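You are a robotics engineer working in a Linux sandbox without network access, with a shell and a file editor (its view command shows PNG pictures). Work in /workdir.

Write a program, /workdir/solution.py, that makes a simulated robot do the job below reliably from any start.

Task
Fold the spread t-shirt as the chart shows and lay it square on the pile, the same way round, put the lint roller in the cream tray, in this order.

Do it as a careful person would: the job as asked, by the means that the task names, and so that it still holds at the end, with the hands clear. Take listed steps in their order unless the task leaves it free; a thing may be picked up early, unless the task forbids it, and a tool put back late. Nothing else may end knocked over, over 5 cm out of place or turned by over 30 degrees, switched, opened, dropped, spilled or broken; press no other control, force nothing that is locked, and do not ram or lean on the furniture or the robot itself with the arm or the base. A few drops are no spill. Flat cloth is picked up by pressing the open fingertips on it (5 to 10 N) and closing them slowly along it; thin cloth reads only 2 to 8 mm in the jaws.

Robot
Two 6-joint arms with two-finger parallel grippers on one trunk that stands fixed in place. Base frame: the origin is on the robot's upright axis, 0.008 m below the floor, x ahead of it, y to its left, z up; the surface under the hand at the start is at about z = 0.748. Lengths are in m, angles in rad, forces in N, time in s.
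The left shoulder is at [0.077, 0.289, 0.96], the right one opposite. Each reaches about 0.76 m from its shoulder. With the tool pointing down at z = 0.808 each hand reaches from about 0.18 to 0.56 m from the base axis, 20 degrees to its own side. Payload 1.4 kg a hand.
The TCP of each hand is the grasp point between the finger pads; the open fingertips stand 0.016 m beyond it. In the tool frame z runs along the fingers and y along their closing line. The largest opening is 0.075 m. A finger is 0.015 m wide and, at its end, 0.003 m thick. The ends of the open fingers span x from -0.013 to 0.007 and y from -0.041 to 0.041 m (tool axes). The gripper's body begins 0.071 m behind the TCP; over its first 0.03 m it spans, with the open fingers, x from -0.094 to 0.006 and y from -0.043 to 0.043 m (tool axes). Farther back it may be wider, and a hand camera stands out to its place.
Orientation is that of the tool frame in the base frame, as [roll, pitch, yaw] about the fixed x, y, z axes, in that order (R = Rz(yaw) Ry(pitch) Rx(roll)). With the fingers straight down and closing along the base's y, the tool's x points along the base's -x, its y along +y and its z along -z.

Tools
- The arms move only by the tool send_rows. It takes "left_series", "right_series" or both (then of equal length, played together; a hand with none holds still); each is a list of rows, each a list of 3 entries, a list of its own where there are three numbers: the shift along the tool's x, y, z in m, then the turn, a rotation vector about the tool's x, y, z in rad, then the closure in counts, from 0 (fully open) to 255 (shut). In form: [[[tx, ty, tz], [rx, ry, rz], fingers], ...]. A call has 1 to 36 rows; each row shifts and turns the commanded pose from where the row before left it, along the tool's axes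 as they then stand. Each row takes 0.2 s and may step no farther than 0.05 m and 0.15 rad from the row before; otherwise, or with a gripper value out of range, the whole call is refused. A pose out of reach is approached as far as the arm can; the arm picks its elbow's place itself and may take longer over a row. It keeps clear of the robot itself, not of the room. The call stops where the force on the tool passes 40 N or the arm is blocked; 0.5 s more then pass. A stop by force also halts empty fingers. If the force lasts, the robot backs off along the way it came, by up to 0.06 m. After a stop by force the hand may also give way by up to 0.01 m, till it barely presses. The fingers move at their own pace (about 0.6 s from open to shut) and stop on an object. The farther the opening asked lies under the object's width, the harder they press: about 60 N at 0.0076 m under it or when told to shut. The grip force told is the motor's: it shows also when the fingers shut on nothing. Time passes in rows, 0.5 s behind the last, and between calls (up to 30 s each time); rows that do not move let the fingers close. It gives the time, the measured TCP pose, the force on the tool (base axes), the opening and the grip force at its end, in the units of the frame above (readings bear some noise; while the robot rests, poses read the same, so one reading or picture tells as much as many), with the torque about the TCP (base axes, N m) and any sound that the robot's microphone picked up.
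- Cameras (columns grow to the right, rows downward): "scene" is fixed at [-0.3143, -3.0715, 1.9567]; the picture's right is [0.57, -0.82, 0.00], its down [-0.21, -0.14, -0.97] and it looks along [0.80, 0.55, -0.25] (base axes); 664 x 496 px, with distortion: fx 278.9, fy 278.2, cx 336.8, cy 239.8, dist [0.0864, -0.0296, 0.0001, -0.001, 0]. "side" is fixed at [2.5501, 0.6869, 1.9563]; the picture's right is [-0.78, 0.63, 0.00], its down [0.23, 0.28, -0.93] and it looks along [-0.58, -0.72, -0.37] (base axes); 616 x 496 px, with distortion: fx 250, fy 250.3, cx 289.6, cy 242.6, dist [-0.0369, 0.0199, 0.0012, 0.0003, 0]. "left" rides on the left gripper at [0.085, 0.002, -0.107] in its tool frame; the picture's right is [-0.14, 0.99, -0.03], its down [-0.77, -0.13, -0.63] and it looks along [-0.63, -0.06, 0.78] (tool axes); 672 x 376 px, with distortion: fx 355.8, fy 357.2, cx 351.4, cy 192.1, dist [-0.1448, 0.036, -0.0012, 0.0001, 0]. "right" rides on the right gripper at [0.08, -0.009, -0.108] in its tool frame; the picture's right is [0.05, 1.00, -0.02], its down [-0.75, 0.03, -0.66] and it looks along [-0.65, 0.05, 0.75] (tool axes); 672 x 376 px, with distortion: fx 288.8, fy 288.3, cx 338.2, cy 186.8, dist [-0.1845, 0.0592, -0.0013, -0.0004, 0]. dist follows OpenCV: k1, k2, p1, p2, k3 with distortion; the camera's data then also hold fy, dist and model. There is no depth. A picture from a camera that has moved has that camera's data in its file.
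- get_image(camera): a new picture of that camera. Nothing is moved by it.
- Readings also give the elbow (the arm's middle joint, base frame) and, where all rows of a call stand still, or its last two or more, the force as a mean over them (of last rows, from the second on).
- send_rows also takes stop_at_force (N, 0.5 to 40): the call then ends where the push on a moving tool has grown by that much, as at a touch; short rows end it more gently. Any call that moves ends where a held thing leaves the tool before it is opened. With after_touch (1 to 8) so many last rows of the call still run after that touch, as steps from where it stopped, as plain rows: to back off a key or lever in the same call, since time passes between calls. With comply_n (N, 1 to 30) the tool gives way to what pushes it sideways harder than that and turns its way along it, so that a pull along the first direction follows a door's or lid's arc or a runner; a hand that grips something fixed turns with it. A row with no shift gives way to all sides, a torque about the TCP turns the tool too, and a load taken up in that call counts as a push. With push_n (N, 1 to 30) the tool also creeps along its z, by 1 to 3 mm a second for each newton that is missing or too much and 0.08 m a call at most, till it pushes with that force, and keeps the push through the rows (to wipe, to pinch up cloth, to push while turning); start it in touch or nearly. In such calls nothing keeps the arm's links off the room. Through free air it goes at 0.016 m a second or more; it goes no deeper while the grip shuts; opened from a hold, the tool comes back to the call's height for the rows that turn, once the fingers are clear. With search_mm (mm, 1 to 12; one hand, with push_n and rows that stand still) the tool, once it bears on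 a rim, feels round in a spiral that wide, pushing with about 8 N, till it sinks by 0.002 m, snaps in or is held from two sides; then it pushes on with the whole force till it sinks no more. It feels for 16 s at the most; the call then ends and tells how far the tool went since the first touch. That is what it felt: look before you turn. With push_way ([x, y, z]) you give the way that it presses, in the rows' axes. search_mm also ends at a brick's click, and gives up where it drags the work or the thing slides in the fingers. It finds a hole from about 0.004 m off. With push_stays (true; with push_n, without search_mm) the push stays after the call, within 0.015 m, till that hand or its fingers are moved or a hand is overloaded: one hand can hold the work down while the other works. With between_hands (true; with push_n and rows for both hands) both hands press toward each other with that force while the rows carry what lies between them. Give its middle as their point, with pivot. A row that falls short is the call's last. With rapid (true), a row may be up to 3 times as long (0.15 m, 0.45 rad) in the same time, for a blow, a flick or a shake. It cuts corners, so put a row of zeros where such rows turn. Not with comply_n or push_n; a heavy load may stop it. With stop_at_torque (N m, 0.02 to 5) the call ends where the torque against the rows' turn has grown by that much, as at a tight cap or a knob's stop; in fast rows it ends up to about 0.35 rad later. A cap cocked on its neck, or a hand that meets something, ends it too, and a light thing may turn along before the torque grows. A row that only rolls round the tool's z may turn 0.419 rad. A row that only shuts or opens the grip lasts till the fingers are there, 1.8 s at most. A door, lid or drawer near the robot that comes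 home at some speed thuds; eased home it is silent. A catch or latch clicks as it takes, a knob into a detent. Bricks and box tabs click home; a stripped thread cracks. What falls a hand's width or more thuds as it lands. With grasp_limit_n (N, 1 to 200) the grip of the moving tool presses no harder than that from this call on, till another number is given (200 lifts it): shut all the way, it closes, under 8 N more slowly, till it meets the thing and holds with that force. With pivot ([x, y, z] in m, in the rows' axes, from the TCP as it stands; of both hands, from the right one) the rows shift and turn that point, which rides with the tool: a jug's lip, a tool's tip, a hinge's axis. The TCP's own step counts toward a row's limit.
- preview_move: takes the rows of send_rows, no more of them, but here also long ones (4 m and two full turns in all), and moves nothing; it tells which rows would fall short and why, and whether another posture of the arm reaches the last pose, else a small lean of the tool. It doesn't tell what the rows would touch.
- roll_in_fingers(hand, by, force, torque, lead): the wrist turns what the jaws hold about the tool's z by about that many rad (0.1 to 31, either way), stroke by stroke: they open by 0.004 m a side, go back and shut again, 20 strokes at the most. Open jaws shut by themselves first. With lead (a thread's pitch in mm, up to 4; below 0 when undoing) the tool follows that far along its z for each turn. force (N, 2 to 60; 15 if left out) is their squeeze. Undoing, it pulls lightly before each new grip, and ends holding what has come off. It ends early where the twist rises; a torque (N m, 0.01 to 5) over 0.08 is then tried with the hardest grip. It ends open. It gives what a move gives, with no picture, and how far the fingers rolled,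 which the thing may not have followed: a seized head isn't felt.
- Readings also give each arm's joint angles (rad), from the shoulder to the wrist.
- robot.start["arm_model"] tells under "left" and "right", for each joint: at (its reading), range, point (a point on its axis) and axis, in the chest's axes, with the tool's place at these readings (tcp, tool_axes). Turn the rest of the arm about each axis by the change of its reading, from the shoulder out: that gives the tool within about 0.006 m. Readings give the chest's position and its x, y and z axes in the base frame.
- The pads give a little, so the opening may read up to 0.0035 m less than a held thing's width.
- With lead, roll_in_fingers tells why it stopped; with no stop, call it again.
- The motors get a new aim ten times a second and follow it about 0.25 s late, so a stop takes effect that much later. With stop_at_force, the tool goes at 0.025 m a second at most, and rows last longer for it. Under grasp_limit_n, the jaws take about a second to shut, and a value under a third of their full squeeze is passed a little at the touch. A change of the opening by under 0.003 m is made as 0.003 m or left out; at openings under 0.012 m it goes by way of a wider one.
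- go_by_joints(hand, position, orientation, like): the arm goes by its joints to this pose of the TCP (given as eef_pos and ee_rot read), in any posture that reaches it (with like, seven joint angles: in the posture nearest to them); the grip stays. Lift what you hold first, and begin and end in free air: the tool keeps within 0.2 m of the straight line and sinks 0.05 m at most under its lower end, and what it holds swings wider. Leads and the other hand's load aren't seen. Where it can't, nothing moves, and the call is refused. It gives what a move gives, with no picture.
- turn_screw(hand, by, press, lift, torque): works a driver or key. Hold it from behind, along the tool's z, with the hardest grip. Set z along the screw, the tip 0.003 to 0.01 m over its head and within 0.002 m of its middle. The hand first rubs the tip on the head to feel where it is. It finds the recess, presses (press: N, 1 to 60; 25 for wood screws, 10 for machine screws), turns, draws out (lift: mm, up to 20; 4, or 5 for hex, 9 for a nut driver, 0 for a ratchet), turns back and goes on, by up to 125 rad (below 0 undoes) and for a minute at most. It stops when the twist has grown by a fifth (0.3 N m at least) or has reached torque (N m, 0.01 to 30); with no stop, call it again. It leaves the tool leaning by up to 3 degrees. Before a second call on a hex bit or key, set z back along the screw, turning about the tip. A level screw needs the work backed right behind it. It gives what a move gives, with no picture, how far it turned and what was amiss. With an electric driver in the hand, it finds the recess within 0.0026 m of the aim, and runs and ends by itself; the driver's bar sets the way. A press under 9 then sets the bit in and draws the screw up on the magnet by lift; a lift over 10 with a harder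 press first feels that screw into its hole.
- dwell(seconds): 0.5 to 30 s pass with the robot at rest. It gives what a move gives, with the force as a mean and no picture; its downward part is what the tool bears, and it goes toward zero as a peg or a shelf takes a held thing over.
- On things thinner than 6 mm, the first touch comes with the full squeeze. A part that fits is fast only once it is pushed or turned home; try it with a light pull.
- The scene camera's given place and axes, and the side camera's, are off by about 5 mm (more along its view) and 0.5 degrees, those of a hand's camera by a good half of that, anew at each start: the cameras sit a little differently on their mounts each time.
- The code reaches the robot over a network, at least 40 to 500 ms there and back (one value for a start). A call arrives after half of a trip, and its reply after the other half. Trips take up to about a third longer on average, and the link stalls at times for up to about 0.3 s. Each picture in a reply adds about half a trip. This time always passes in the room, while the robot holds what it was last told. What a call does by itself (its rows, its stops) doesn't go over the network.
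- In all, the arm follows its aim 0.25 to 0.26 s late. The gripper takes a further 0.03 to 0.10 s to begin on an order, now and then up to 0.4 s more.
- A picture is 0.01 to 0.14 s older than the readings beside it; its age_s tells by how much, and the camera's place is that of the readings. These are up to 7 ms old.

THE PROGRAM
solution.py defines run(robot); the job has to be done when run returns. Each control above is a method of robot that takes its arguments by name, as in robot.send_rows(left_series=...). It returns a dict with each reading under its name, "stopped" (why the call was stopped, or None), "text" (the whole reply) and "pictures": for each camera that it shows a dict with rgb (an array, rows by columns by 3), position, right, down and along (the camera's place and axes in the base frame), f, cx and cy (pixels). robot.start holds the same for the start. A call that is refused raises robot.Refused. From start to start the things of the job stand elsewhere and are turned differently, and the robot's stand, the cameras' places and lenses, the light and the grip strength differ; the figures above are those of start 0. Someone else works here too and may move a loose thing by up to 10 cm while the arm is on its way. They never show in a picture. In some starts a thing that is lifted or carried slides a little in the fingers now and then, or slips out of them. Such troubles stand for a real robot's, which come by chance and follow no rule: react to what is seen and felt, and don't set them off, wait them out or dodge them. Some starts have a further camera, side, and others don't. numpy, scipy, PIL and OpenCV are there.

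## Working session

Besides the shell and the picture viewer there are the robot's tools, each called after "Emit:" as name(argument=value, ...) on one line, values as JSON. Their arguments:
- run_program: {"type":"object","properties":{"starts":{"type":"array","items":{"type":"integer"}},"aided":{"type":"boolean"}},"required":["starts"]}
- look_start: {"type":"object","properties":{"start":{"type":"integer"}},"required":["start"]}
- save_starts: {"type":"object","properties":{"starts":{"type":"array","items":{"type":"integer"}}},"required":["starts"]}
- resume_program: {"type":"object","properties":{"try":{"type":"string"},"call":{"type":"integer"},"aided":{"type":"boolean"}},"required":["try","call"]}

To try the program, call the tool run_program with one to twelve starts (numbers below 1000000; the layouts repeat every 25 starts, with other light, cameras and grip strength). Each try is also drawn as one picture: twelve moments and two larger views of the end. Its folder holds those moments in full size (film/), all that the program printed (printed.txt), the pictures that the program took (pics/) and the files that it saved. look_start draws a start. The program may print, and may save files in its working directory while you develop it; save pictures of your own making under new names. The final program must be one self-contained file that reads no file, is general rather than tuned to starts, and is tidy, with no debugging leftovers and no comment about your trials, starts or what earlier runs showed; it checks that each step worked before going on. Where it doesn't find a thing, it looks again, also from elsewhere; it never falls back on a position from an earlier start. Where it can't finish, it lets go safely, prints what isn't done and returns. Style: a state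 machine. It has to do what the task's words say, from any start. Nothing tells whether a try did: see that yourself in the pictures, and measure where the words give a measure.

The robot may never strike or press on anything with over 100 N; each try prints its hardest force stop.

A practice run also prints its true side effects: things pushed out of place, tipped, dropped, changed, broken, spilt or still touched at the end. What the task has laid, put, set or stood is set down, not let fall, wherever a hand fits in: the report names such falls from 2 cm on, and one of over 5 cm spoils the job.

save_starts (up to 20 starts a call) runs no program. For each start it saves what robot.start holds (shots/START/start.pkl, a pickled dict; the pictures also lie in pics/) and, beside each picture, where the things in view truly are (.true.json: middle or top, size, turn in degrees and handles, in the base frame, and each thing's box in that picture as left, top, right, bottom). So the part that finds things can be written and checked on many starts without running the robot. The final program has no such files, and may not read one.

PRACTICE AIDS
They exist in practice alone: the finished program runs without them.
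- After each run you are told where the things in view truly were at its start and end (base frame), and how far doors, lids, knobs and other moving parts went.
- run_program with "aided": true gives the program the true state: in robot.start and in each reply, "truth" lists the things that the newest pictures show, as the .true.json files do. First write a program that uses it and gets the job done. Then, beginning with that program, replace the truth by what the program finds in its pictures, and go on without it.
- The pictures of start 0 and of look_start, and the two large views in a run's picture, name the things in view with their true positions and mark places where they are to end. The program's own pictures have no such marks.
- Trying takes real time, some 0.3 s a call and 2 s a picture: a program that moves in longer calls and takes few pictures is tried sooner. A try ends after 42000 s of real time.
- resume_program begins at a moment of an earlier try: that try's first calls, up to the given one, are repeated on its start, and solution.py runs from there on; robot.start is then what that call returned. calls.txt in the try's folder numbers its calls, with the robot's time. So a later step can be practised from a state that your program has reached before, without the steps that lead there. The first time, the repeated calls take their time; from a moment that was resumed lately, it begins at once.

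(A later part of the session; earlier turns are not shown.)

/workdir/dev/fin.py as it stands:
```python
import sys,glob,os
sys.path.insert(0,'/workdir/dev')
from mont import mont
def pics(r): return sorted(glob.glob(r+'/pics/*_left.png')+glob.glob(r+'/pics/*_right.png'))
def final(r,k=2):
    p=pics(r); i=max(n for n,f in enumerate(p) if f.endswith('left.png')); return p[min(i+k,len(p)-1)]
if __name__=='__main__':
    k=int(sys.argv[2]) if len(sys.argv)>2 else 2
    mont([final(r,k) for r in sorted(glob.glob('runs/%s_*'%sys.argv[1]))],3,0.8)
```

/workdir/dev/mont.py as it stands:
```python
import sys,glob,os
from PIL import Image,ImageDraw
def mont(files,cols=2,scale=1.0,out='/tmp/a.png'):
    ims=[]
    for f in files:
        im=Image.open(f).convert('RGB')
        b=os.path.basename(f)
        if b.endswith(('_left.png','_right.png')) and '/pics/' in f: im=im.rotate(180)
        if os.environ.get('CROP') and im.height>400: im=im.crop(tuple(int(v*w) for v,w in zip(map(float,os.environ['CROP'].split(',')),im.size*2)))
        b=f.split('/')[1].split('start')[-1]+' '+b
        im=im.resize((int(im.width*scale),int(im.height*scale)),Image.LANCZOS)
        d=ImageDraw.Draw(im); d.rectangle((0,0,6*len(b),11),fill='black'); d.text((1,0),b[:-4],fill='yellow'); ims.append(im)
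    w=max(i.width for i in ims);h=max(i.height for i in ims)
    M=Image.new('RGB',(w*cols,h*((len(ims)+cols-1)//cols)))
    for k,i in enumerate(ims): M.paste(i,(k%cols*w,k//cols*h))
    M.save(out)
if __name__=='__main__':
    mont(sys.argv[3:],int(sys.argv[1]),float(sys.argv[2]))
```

```bash
cd /workdir; for d in runs/040_*; do echo == $d; ls -lt --time-style=full-iso $d | sed -n 2,3p | awk '{print $6,$7,$9}'; ls -l --time-style=full-iso $d/*_stack.pkl $d/solution.py| awk '{print $6,$7,$9}'; cat $d/printed.txt | tail -3; tail -3 $d/log.txt | cut -c1-200; done
```

```text
== runs/040_start150
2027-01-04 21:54:32.362334374 at239_stack.pkl
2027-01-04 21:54:32.362334374 log.txt
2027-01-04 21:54:32.362334374 runs/040_start150/at239_stack.pkl
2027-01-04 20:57:26.048966504 runs/040_start150/solution.py
 fit pack [0.388, 0.113] 176 [0.216, 0.192] 0.99
 shut l8.3[0, 1, 5] r4.7[9, -4, -1]
stack 239
== runs/040_start157
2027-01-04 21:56:30.802339370 log.txt
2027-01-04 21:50:23.886323894 at186_stack.pkl
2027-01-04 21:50:23.886323894 runs/040_start157/at186_stack.pkl
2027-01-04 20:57:19.662407536 runs/040_start157/solution.py
 shut l6.7[0, 0, 2] r8.4[-1, -1, -4]
stack 186
 end l6.2[4, -4, 7] r7.7[2, -1, 0]
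== runs/040_start158
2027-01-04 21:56:30.306339349 film
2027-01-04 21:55:56.054337904 log.txt
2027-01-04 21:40:53.050299817 runs/040_start158/at184_stack.pkl
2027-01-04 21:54:15.082333645 runs/040_start158/at220_check_stack.pkl
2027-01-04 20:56:32.756841867 runs/040_start158/solution.py
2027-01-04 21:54:18.524906710 runs/040_start158/v223_check_stack.pkl
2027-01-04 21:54:32.305298977 runs/040_start158/v234_check_stack.pkl
The shirt lies on the pile, within 22 mm of its edges.
lay_roller 294
 confirms 1.0
EXC [('main', 1629), ('drive', 1599), ('lay_roller', 1439), ('g', 1571), ('<lambda>', 1617)] KeyError('top_z')
== runs/040_start159
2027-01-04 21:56:56.922340472 log.txt
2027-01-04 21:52:33.366329355 at226_stack.pkl
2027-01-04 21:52:33.366329355 runs/040_start159/at226_stack.pkl
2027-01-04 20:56:32.189835221 runs/040_start159/solution.py
 shut l7.2[-3, 0, -2] r6.1[4, -1, 1]
stack 226
 end l6.7[3, -3, 5] r5.0[2, 0, 1]
== runs/040_start167
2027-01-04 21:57:25.054341658 film
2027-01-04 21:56:52.366340279 log.txt
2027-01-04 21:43:29.850306431 runs/040_start167/at184_stack.pkl
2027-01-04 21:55:55.834337895 runs/040_start167/at219_check_stack.pkl
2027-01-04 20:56:29.966892721 runs/040_start167/solution.py
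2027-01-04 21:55:59.926742679 runs/040_start167/v222_check_stack.pkl
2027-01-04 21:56:13.063955955 runs/040_start167/v233_check_stack.pkl
The shirt lies on the pile, within 8 mm of its edges.
lay_roller 259
 confirms 1.0
EXC [('main', 1629), ('drive', 1599), ('lay_roller', 1439), ('g', 1571), ('<lambda>', 1617)] KeyError('top_z')
== runs/040_start168
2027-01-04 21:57:27.474341760 log.txt
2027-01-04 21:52:30.000419428 at184_stack.pkl
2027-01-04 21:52:30.000419428 runs/040_start168/at184_stack.pkl
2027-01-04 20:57:24.677624243 runs/040_start168/solution.py
 shut l6.9[-2, 3, 3] r6.3[5, 1, 2]
stack 184
 end l6.3[1, -1, 2] r6.3[1, 0, -1]
== runs/040_start169
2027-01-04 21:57:27.190341748 log.txt
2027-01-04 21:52:09.654328355 at191_stack.pkl
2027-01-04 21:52:09.654328355 runs/040_start169/at191_stack.pkl
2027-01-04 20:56:31.952941902 runs/040_start169/solution.py
 shut l7.7[-2, -1, -2] r6.5[0, -4, -1]
stack 191
 end l7.0[1, -2, 4] r6.1[-1, 3, 1]
== runs/040_start172
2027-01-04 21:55:19.446336360 film
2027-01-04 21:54:38.634334639 log.txt
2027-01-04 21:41:36.726301659 runs/040_start172/at184_stack.pkl
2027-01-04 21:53:46.118332424 runs/040_start172/at219_check_stack.pkl
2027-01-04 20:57:17.136891680 runs/040_start172/solution.py
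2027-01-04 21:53:48.735079593 runs/040_start172/v222_check_stack.pkl
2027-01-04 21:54:00.837474269 runs/040_start172/v233_check_stack.pkl
The shirt lies on the pile, within 14 mm of its edges.
lay_roller 259
 confirms 0.58
EXC [('main', 1629), ('drive', 1599), ('lay_roller', 1439), ('g', 1571), ('<lambda>', 1617)] KeyError('top_z')
== runs/040_start174
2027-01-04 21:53:32.178331836 film
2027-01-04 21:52:58.618330420 log.txt
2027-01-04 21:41:38.218301722 runs/040_start174/at184_stack.pkl
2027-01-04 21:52:01.142327996 runs/040_start174/at219_check_stack.pkl
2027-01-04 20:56:25.105997494 runs/040_start174/solution.py
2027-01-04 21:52:04.300982286 runs/040_start174/v222_check_stack.pkl
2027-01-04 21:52:16.777473370 runs/040_start174/v233_check_stack.pkl
The shirt lies on the pile, within 12 mm of its edges.
lay_roller 262
 confirms 1.0
EXC [('main', 1629), ('drive', 1599), ('lay_roller', 1439), ('g', 1571), ('<lambda>', 1617)] KeyError('top_z')
== runs/040_start180
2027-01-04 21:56:16.942338785 at225_pat_smooth.pkl
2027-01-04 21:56:16.942338785 log.txt
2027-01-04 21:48:41.370319570 runs/040_start180/at216_stack.pkl
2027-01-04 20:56:32.451166528 runs/040_start180/solution.py
stack 216
 end l6.3[5, -1, 7] r5.6[2, -1, 1]
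pat_smooth 225
```

```bash
cd /workdir; python3 dev/mont.py 5 0.8 runs/040_*/s*inspect-pack.png; cat dev/e24.py; cat dev/e20.py
```

```text
SRC=['035_']; UNTIL='take_roller'
def setup(robot,job):
    S={}
    def tell(name):
        if STATE[0]!='fold_hem': return
        snap(robot,'left',name+'_l'); snap(robot,'right',name+'_r'); t=shirt_truth(robot.truth)
        say(' hem',name,np.rint(1e3*job.shirt.of(np.array(t['own_corners'][:2]+[t['neck']]))).astype(int).tolist())
    wrap_after(TopView,'confirms',lambda *a,**k:say(' carried',[np.rint(1e3*(np.array([t['centre'][2],t['top_z']])-job.table)) for t in robot.truth if t['name']=='lint roller']))
    wrap_after(globals(),'carry',lambda *a,**k:tell('laid'))
def main(robot):
    robot=Spy(robot); instrument(robot); job=Job(robot); rig=job.rig
    if 'setup' in globals(): setup(robot,job)
    last=[]
    wrap_after(Job,'look_at',lambda r,*a,**k:last.__setitem__(slice(None),r))
    def located(now,self,finder,*a):
        if STATE[0]=='check_stack':
            b=job.pile; keep(robot,'final',drawn(last,at_height(b.origin,b.z+.012),.17,None,[b.at(*packet_outline(*b.sizes).T)],step=.001))
            say(verdict(robot.truth,b.heading),'| seen',np.rint(1e3*np.r_[b.of(now.origin),now.sizes-b.sizes,now.z-b.z]).astype(int).tolist(),round(np.degrees(now.heading-b.heading)))
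    wrap_after(Job,'locate',located)
    drive(robot,job,'survey')
    rig.travel(READY); say('open',job.open_tasks)
```

View /tmp/a.png

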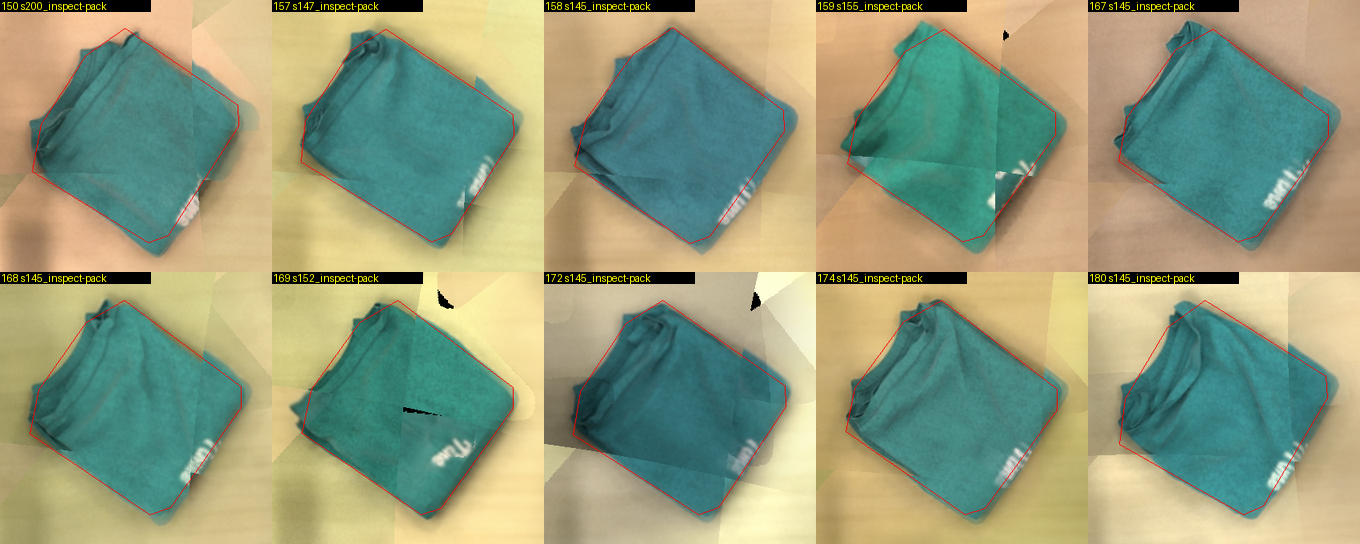

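```bash
cd /workdir; python3 - <<'E'
import glob,os,collections
r=collections.defaultdict(list)
for d in sorted(glob.glob('runs/*')):
    try:
        t0=os.path.getmtime(d+'/solution.py')
        t1=max(os.path.getmtime(f) for f in glob.glob(d+'/*'))
        r[d[5:8]].append(('%d'%((t1-t0)/60))+('' if os.path.exists(d+'/film.png') else '!'))
    except Exception as e: print(d,e)
for k,v in r.items(): print(k,' '.join(v))
E
for d in runs/040_start174 runs/040_start168; do python3 - $d <<'E'
import glob,os,sys
d=sys.argv[1]; t0=os.path.getmtime(d+'/solution.py')
print(d,[(os.path.basename(f)[2:-4],round((os.path.getmtime(f)-t0)/60,1)) for f in sorted(glob.glob(d+'/at*.pkl'))])
E
done; nproc; uptime
```

```text
003 1
004 1 1 1
005 1 2
006 2
007 0
008 0
009 3
010 0
011 3
012 2
013 7 3 7 7 4 7
014 10 9 11 8
015 27 30 22 17 18 24
016 0
017 8 3 4 18
018 14
019 1
020 4
021 5
022 7
023 5
024 29 30 29 29 28 30 26 30 29 13 25 27
025 26 28 28 24 28 16 26 13 27 25 25 27
026 24 23 25 23 23 25 24 23 24 24 22 24
027 2 2 2 1 1 1 2 1 1 1 1 2
028 29 27 28 29 27 28 30 27 26 29 25 31
029 2 1 1 1 1 1
030 5
031 2
032 1
033 38 37 37 35 39 17 38 39 33 38 40 37
034 50 41 41 41 36 43 38 36 39 40 40 42
035 35 37 36 29 40 37
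036 21
037 13
038 34
039 20
040 57! 59! 59 60! 60 60! 60! 58 57 59!
runs/040_start174 [('036_draw_in', 0.7), ('053_turn_face_down', 5.5), ('070_inspect', 17.7), ('078_fold_far_side', 17.9), ('091_inspect', 25.1), ('099_fold_hem', 25.3), ('099_slant', 25.3), ('109_inspect', 30.1), ('117_fold_hem', 30.3), ('137_inspect', 38.2), ('145_swing_round', 38.3), ('155_take_packet', 42.5), ('184_stack', 45.2), ('193_pat_smooth', 51.2), ('219_check_stack', 55.6), ('233_take_roller', 55.9), ('262_lay_roller', 56.4)]
runs/040_start168 [('036_draw_in', 0.9), ('053_turn_face_down', 9.1), ('070_inspect', 23.1), ('078_fold_far_side', 23.3), ('091_inspect', 31.8), ('099_fold_hem', 32.0), ('099_slant', 32.0), ('109_inspect', 36.3), ('117_fold_hem', 36.6), ('137_inspect', 46.8), ('145_swing_round', 46.9), ('155_take_packet', 51.0), ('184_stack', 55.1)]
2
 22:00:50 up 12:47,  0 users,  load average: 0.13, 0.18, 0.11
```

```bash
cd /workdir; for d in runs/040_*; do echo == $d; grep -E 'hem laid|seen|^ G|!!|FAIL|Slip|NotFound' $d/log.txt | cut -c1-220; cat $d/printed.txt; done; python3 dev/mont.py 4 1 runs/040_*/s*final.png
```

```text
== runs/040_start150
   !! call 174 ["left hand out of reach, approached as far as the arm can: row 8 (row 8: the arm would meet the robot's body; short by 0.003 m and 0.017 rad)"] {'left_series': 0.0968672, 'right_series': 0.0229068}
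 hem laid [[35, -64], [38, 33], [248, 2]]
 hem laid [[278, -63], [283, 31], [330, 2]]
== runs/040_start157
   !! call 121 ["left hand out of reach, approached as far as the arm can: row 7 (row 7: the arm would meet the robot's body; short by 0.011 m and 0.035 rad)"] {'left_series': 0.0492484, 'right_series': 0.0296586}
 hem laid [[43, -32], [50, 22], [253, -11]]
 hem laid [[310, -28], [325, 20], [359, -11]]
== runs/040_start158
 hem laid [[42, -48], [40, 56], [251, 32]]
 hem laid [[303, -48], [294, 56], [348, 32]]
 G
near/far/right/left [3, -5, -13, 8] centre [-19, 5] neck -19 top 20 mean 15 n3 | seen [-5, 4, 12, 28, 12] -2
   !! call 265 ['stopped in row 10 (right hand): the held thing left the tool; the commanded pose is now the measured one'] {'right_series': 0.0771998}
 RETRY Slip('stopped in row 10 (right hand): the held thing left the tool; the commanded pose is now the measured one')
The shirt lies on the pile, within 22 mm of its edges.
== runs/040_start159
   !! call 121 ["left hand out of reach, approached as far as the arm can: row 7 (row 7: the arm would meet the robot's body; short by 0.012 m and 0.035 rad)"] {'left_series': 0.0520515, 'right_series': 0.0242849}
   !! call 124 ["left hand out of reach, approached as far as the arm can: row 1 (row 1: the arm would meet the robot's body; short by 0.022 m and 0.07 rad)"] {'left_series': 0.1008226, 'right_series': 0.0751421}
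   !! call 128 ["left hand out of reach, approached as far as the arm can: row 2 (row 2: the arm would meet the robot's body; short by 0.007 m and 0.017 rad)"] {'left_series': 0.0358589, 'right_series': 0.0228085}
   !! call 131 ["left hand out of reach, approached as far as the arm can: row 1 (row 1: the arm would meet the robot's body; short by 0.016 m and 0.052 rad)"] {'left_series': 0.0907372, 'right_series': 0.054924}
 hem laid [[31, -43], [39, 44], [242, -7]]
 hem laid [[295, -37], [301, 43], [349, -7]]
== runs/040_start167
 hem laid [[30, -50], [49, 35], [245, -10]]
 hem laid [[290, -44], [318, 34], [350, -9]]
near/far/right/left [8, 25, 3, -12] centre [-15, -1] neck 15 top 22 mean 19 n3 | seen [1, 1, 9, 8, 16] 1
The shirt lies on the pile, within 8 mm of its edges.
== runs/040_start168
 hem laid [[31, -57], [39, 22], [243, -1]]
 hem laid [[277, -54], [299, 24], [340, -1]]
== runs/040_start169
   !! call 121 ["left hand out of reach, approached as far as the arm can: row 7 (row 7: the arm would meet the robot's body; short by 0.004 m and 0.017 rad)"] {'left_series': 0.0391667, 'right_series': 0.0273803}
   !! call 124 ["left hand out of reach, approached as far as the arm can: row 1 (row 1: the arm would meet the robot's body; short by 0.018 m and 0.052 rad)"] {'left_series': 0.0988376, 'right_series': 0.0701728}
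   !! call 128 ["left hand out of reach, approached as far as the arm can: row 3 (row 3: the arm would meet the robot's body; short by 0.012 m and 0.035 rad)"] {'left_series': 0.0342014, 'right_series': 0.0241057}
 hem laid [[51, -44], [30, 23], [253, 4]]
 hem laid [[303, -38], [289, 22], [338, 4]]
== runs/040_start172
 hem laid [[53, -52], [55, 25], [247, -9]]
 hem laid [[307, -50], [311, 24], [350, -9]]
near/far/right/left [-1, 18, -7, -3] centre [-22, -5] neck 2 top 23 mean 19 n3 | seen [-9, -4, 6, 12, 16] -1
The shirt lies on the pile, within 14 mm of its edges.
== runs/040_start174
 hem laid [[32, -56], [29, 24], [238, -7]]
 hem laid [[287, -51], [302, 22], [345, -7]]
near/far/right/left [-1, -2, 2, 5] centre [-20, 1] neck 4 top 29 mean 19 n3 | seen [-7, 1, 8, 9, 20] 0
The shirt lies on the pile, within 12 mm of its edges.
== runs/040_start180
 hem laid [[36, -66], [36, 38], [239, -11]]
 hem laid [[281, -57], [282, 40], [338, -11]]
```

View /tmp/a.png

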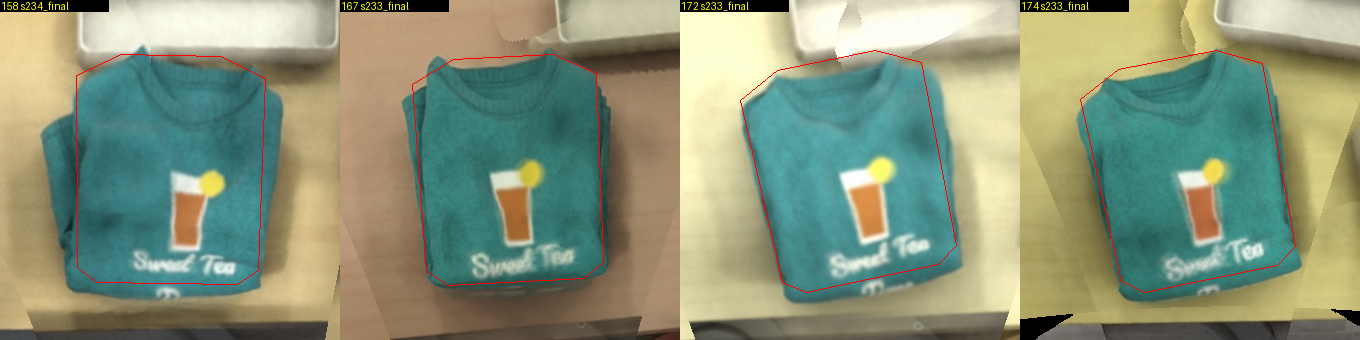

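```bash
cd /workdir; python3 dev/fin.py 034; diff -r old/src8 src | head -220; diff -rq old/src7 old/src8
```

```text
diff -r old/src8/f_grip.py src/f_grip.py
66c66,73
< def carry(rig, *legs, speed):
---
> def slide(rig, hands, start, goal):
>     """Move what lies under these hands from one frame to another."""
>     frames = [start.toward(goal, share) for share in np.linspace(0.1, 1, 10)]
>     rig.move({hand: [rig.goal[hand].riding(start, frame) for frame in frames] for hand in hands},
>              speed=0.11, tolerance=0.01)
> 
> 
> def carry(rig, *legs, speed, turn_back=True):
77c84
<             rig.send(plan[at:] if late else (done + plan[:at + 1])[::-1])
---
>             rig.send((done + plan[:at + 1])[::-1] if turn_back and not late else plan[at:])
96a104,110
> 
> 
> def abreast(frame, width, z, lean=0.0, gap=0.0):
>     """Both hands' poses on either side of a frame, as they hold the corners of an edge of that width."""
>     return {hand: Pose(at_height(frame.at(0.0, side * (width / 2 - 0.028)), z), frame.heading - QUARTER,
>                        lean * frame.ahead - side * 0.43 * frame.left, gap, level=float(gap > 0))
>             for hand, side in SIDE.items()}
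diff -r old/src8/g_job.py src/g_job.py
18,20c18,22
< # The hem's way to the collar: the share of it that is gone, the height, and the share of the hand's turn.
< HEM_PATH = [(0.0, 0.008, 0.0), (0.03, 0.036, 0.15), (0.1, 0.06, 0.35), (0.25, 0.07, 0.6), (0.5, 0.1, 0.8),
<             (0.75, 0.12, 0.9), (0.98, 0.11, 1.0), (1.04, 0.06, 1.0), (1.0, 0.03, 1.0)]
---
> SLANT = np.radians(53)  # the shirt's heading at which both hands reach its hem
> HEM_DEPTH = 0.032   # how far from its edge the hem is held
> # The hem's way from where it lay, and on to the collar: distance along the shirt, height, and the hands' lean.
> HEM_LIFT = [(0.0, 0.01, 0.0), (-0.01, 0.06, 0.0), (-0.05, 0.13, 0.0), (-0.1, 0.19, 0.0), (0.01, 0.175, 0.0)]
> HEM_LAY = [(-0.125, 0.16, -0.1), (-0.055, 0.12, -0.2), (-0.008, 0.07, -0.4), (0.0, 0.028, -0.4)]
51,56d52
<     def abreast(self, frame, z, lean=0.0, gap=0.0):
<         """Both hands' poses on either side of a frame, as they hold the packet's corners."""
<         return {hand: Pose(at_height(frame.at(0.0, side * (self.sizes[1] / 2 - 0.028)), z), frame.heading - QUARTER,
<                            lean * frame.ahead - side * 0.43 * frame.left, gap, level=float(gap > 0))
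<                 for hand, side in SIDE.items()}
< 
140,141c136
<         rig.move({hand: [pose.riding(shirt, shirt.toward(self.shirt, share)) for share in np.linspace(0.2, 1, 5)]
<                   for hand, pose in poses.items()}, speed=0.11, tolerance=0.01)
---
>         slide(rig, HANDS, shirt, self.shirt)
197a193,202
>     def slant(self):
>         """Slide the shirt round till both hands can take its hem."""
>         rig, lying = self.rig, self.shirt
>         self.shirt = Frame((self.near + 0.095, 0.065), SLANT)
>         bear_down(rig, set_down(rig, {hand: self.standing(lying.at(ahead), lying.heading - turn, 0.06).but(0.002 * UP)
>                                       for hand, ahead, turn in (("left", 0.32, QUARTER), ("right", 0.07, 0.0))}), 4.0)
>         slide(rig, HANDS, lying, self.shirt)
>         let_go(rig, HANDS, 0.06)
>         return "inspect"
> 
199,210c204,225
<         """Bring the hem up to the collar."""
<         rig, strip, length = self.rig, self.shirt, self.sizes[2]
<         depth, heading = 0.028, strip.heading - QUARTER
<         spot = self.top.edge_near(strip.origin, -strip.ahead, 0.012) + depth * strip.ahead
<         rig.travel({"right": READY["right"]})
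<         held = take_edge(rig, {"left": self.standing(spot, heading, 0.046)}, {"left": strip.ahead}, 0.001)
<         end = Pose(self.on_table(strip.at(length - HEM_SHORT - depth), 0.03), heading, -0.9 * strip.ahead)
<         route = [held["left"].toward(end, turned).but(tip=self.on_table(held["left"].toward(end, gone).tip, height))
<                  for gone, height, turned in HEM_PATH]
<         carry(rig, {"left": route}, speed=0.13)
<         let_go(rig, ["left"], 0.03)
<         self.folds = 3
---
>         """Lift the hem by both corners, which draws the collar within both arms' reach, and lay it up to that."""
>         rig, strip, (width, _, length) = self.rig, self.shirt, self.sizes
>         if abs(strip.heading - SLANT) > 0.2 or strip.origin[0] < self.near + 0.075:
>             return "slant"
>         hem = Frame(self.top.edge_near(strip.origin, -strip.ahead, 0.012), strip.heading).moved(HEM_DEPTH)
>         take_edge(rig, abreast(hem, width, self.table, gap=0.052), dict.fromkeys(HANDS, strip.ahead), 0.002)
> 
>         def follow(frame, path):
>             stages = [abreast(frame.moved(gone), width, self.table + height, lean) for gone, height, lean in path]
>             carry(rig, by_hand(stages), speed=0.12, turn_back=False)
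> 
>         follow(hem, HEM_LIFT)
>         lying = strip.moved(-0.165)
>         top = TopView([rig.picture("left")], self.on_table(lying.at(length), 0.003), 0.2)
>         seen, _, share = top.fit(lambda: strip_outline(*self.sizes), [], lying, lambda ahead, left: ahead > length - 0.03)
>         if share > 0.5:
>             lying = lying.moved(lying.of(seen.at(length))[0] - length)
>         self.folds, self.shirt = 3, lying.moved(0.08)
>         follow(lying.moved(length - HEM_SHORT - HEM_DEPTH), HEM_LAY)
>         rig.move({hand: [pose.but(gap=0.02), pose.but(at_height(0.025 * strip.ahead, 0.0), gap=0.02)]
>                   for hand, pose in rig.goal.items()}, speed=0.06, tolerance=0.03)
>         let_go(rig, HANDS, 0.02)
217c232
<         heading = np.radians(30) + lying.heading - self.shirt.heading
---
>         heading = (lying.heading - self.shirt.heading) / 2 - 0.35
219,220c234
<         frames = [lying.toward(self.shirt, share) for share in np.linspace(0.1, 1, 10)]
<         rig.move({"left": [rig.goal["left"].riding(lying, frame) for frame in frames]}, speed=0.1, tolerance=0.01)
---
>         slide(rig, ["left"], lying, self.shirt)
240c254
<         take_edge(rig, self.abreast(self.folded_end(), self.table, gap=0.072), dict.fromkeys(HANDS, packet.ahead),
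---
>         take_edge(rig, abreast(self.folded_end(), sizes[1], self.table, gap=0.072), dict.fromkeys(HANDS, packet.ahead),
246,248c260,262
<         rig, pile, end = self.rig, self.pile, self.folded_end()
<         over = pile.moved(0.126, -0.003)
<         lifting = [self.abreast(end.moved(-back), self.table + height) for back, height in
---
>         rig, pile, end, (length, width) = self.rig, self.pile, self.folded_end(), self.sizes
>         over = pile.moved(0.123, -0.003)
>         lifting = [abreast(end.moved(-back), width, self.table + height) for back, height in
250,251c264,265
<         lifting += [self.abreast(end.moved(-0.08).toward(over, share), pile.z + 0.225) for share in (0.33, 0.67, 1.0)]
<         laying = [self.abreast(over.moved(-back), pile.z + height, lean) for back, height, lean in
---
>         lifting += [abreast(end.moved(-0.08).toward(over, share), width, pile.z + 0.225) for share in (0.33, 0.67, 1.0)]
>         laying = [abreast(over.moved(-back), width, pile.z + height, lean) for back, height, lean in
253c267
<                    (0.103 + self.sizes[0] / 2, 0.022, 0.8)]]
---
>                    (0.103 + length / 2, 0.022, 0.8)]]
300c314,316
<         rig.move({"right": pose.but(rig.lag("right"))}, speed=0.1)
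---
>         pose = pose.but(rig.lag("right"))
>         rig.move({"right": pose.but(0.025 * UP)}, speed=0.1)
>         rig.move({"right": pose}, speed=0.03)
350c366
<             "fold_far_side": "inspect", "fold_hem": "inspect", "swing_round": "inspect", "take_packet": "take_packet",
---
>             "fold_far_side": "inspect", "slant": "inspect", "fold_hem": "inspect", "swing_round": "inspect", "take_packet": "take_packet",
Files old/src7/a_base.py and old/src8/a_base.py differ
Files old/src7/c_view.py and old/src8/c_view.py differ
Files old/src7/d_top.py and old/src8/d_top.py differ
Files old/src7/e_rig.py and old/src8/e_rig.py differ
Files old/src7/f_grip.py and old/src8/f_grip.py differ
Files old/src7/g_job.py and old/src8/g_job.py differ
```

View /tmp/a.png

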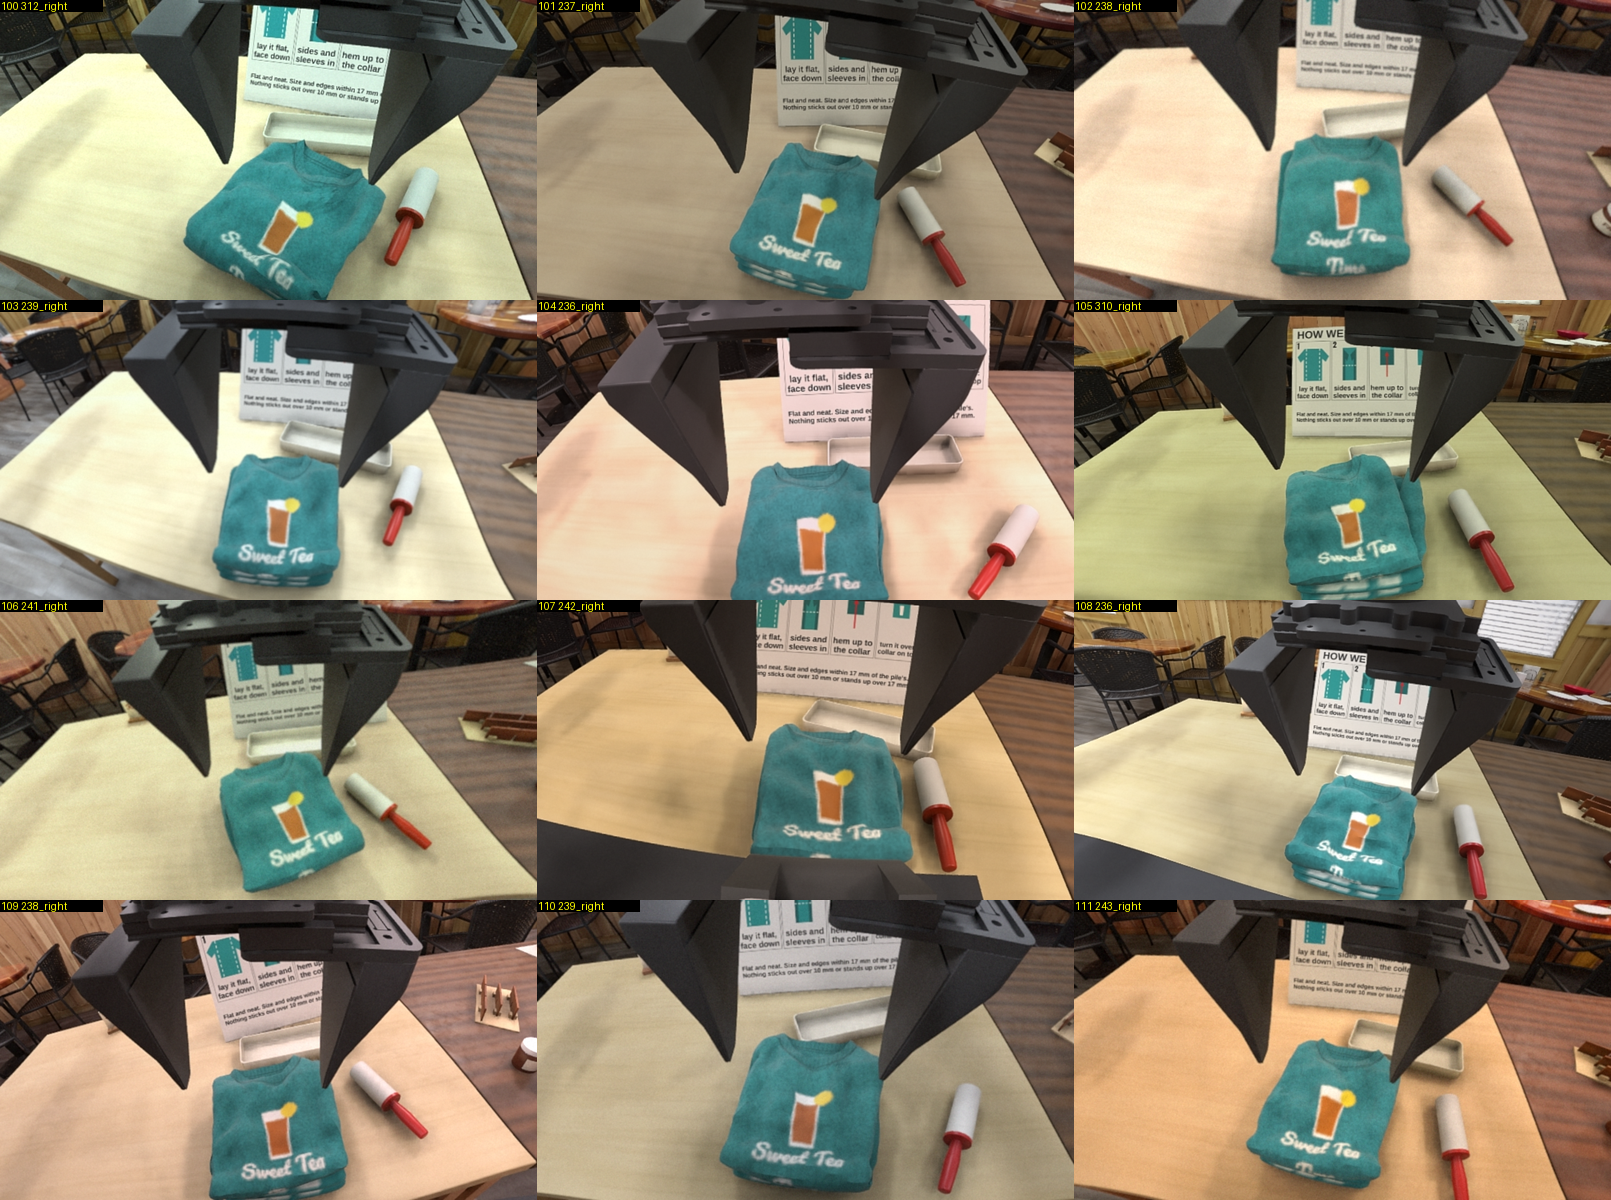

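```bash
cd /workdir; cp -r src old/src9; for d in runs/035_*; do echo == $d; grep -E 'seen|^ G|!!|RETRY' $d/log.txt | cut -c1-200; cat $d/printed.txt; done; fs=""; for k in inspect-half inspect-stri inspect-pack final; do for d in runs/035_*; do fs="$fs $(ls $d/s*$k.png | tail -1)"; done; done; python3 dev/mont.py 6 0.7 $fs
```

```text
== runs/035_start100
near/far/right/left [0, -2, 7, 9] centre [-17, 4] neck 17 top 24 mean 19 n3 | seen [-8, 3, 0, 10, 24] 5
The shirt lies on the pile, within 17 mm of its edges.
The lint roller lies in the tray.
== runs/035_start105
 RETRY Missed("the right hand hasn't got a proper hold")
 RETRY Missed("the right hand hasn't got a proper hold")
near/far/right/left [12, 1, -6, 15] centre [-4, 8] neck 22 top 23 mean 17 n3 | seen [6, 3, 16, 22, 12] 0
The shirt lies on the pile, within 15 mm of its edges.
The lint roller lies in the tray.
== runs/035_start125
near/far/right/left [6, 6, 3, -4] centre [-12, -1] neck 11 top 25 mean 19 n3 | seen [-1, -1, 2, 5, 20] 2
The shirt lies on the pile, within 8 mm of its edges.
The lint roller lies in the tray.
== runs/035_start130
near/far/right/left [21, 17, -18, 2] centre [2, -2] neck 0 top 24 mean 18 n3 | seen [4, -2, 12, 23, 16] -2
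The shirt lies on the pile, within 16 mm of its edges.
The lint roller lies in the tray.
== runs/035_start133
 RETRY Missed("the right hand hasn't got a proper hold")
 RETRY Missed("the right hand hasn't got a proper hold")
near/far/right/left [3, 9, 15, 13] centre [-11, 13] neck 1 top 19 mean 18 n3 | seen [1, 10, 9, 9, 16] 0
The shirt lies on the pile, within 16 mm of its edges.
The lint roller lies in the tray.
== runs/035_start155
near/far/right/left [10, 12, 12, 4] centre [-9, 2] neck 9 top 29 mean 19 n3 | seen [2, 0, 13, 7, 12] 0
   !! call 240 ['stops so far: 1, the hardest at 40 N', 'stopped in row 5 (right hand): the force on the tool passed its limit at 40 N (the readings are from after the stop); the commanded pose is now
 RETRY Blocked('stopped in row 5 (right hand): the force on the tool passed its limit at 40 N (the readings are from after the stop); the commanded pose is now the measured one')
   !! call 242 ['stops so far: 1, the hardest at 40 N'] {'right_series': 0.1066403}
   !! call 245 ['stops so far: 1, the hardest at 40 N'] {'right_series': 0.1024359}
   !! call 248 ['stops so far: 1, the hardest at 40 N'] {'right_series': 0.1024353}
   !! call 251 ['stops so far: 1, the hardest at 40 N'] {'right_series': 0.0452544}
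   !! call 254 ['stops so far: 1, the hardest at 40 N'] {'right_series': 0.1017677}
   !! call 257 ['stops so far: 1, the hardest at 40 N'] {'right_series': 0.1001888}
   !! call 260 ['stops so far: 1, the hardest at 40 N'] {'right_series': 0.1078754}
   !! call 263 ['stops so far: 1, the hardest at 40 N'] {'right_series': 0.0321382}
   !! call 266 ['stops so far: 1, the hardest at 40 N'] {'right_series': 0.0180655}
   !! call 267 ['stops so far: 1, the hardest at 40 N'] {'right_series': 0.0}
   !! call 269 ['stops so far: 1, the hardest at 40 N'] {'right_series': 0.0894027}
   !! call 272 ['stops so far: 1, the hardest at 40 N'] {'right_series': 0.009223}
   !! call 274 ['stops so far: 1, the hardest at 40 N'] {'right_series': 0.0}
   !! call 276 ['stops so far: 1, the hardest at 40 N'] {'right_series': 0.1364966}
   !! call 278 ['stops so far: 1, the hardest at 40 N'] {'right_series': 0.0702984}
   !! call 281 ['stops so far: 1, the hardest at 40 N'] {'right_series': 0.1024413}
   !! call 284 ['stops so far: 1, the hardest at 40 N'] {'right_series': 0.1024298}
   !! call 288 ['stops so far: 1, the hardest at 40 N'] {'right_series': 0.1024312}
   !! call 291 ['stops so far: 1, the hardest at 40 N'] {'right_series': 0.1024405}
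   !! call 294 ['stops so far: 1, the hardest at 40 N'] {'left_series': 1.49e-05, 'right_series': 0.1016412}
The shirt lies on the pile, within 9 mm of its edges.
The lint roller lies in the tray.
```

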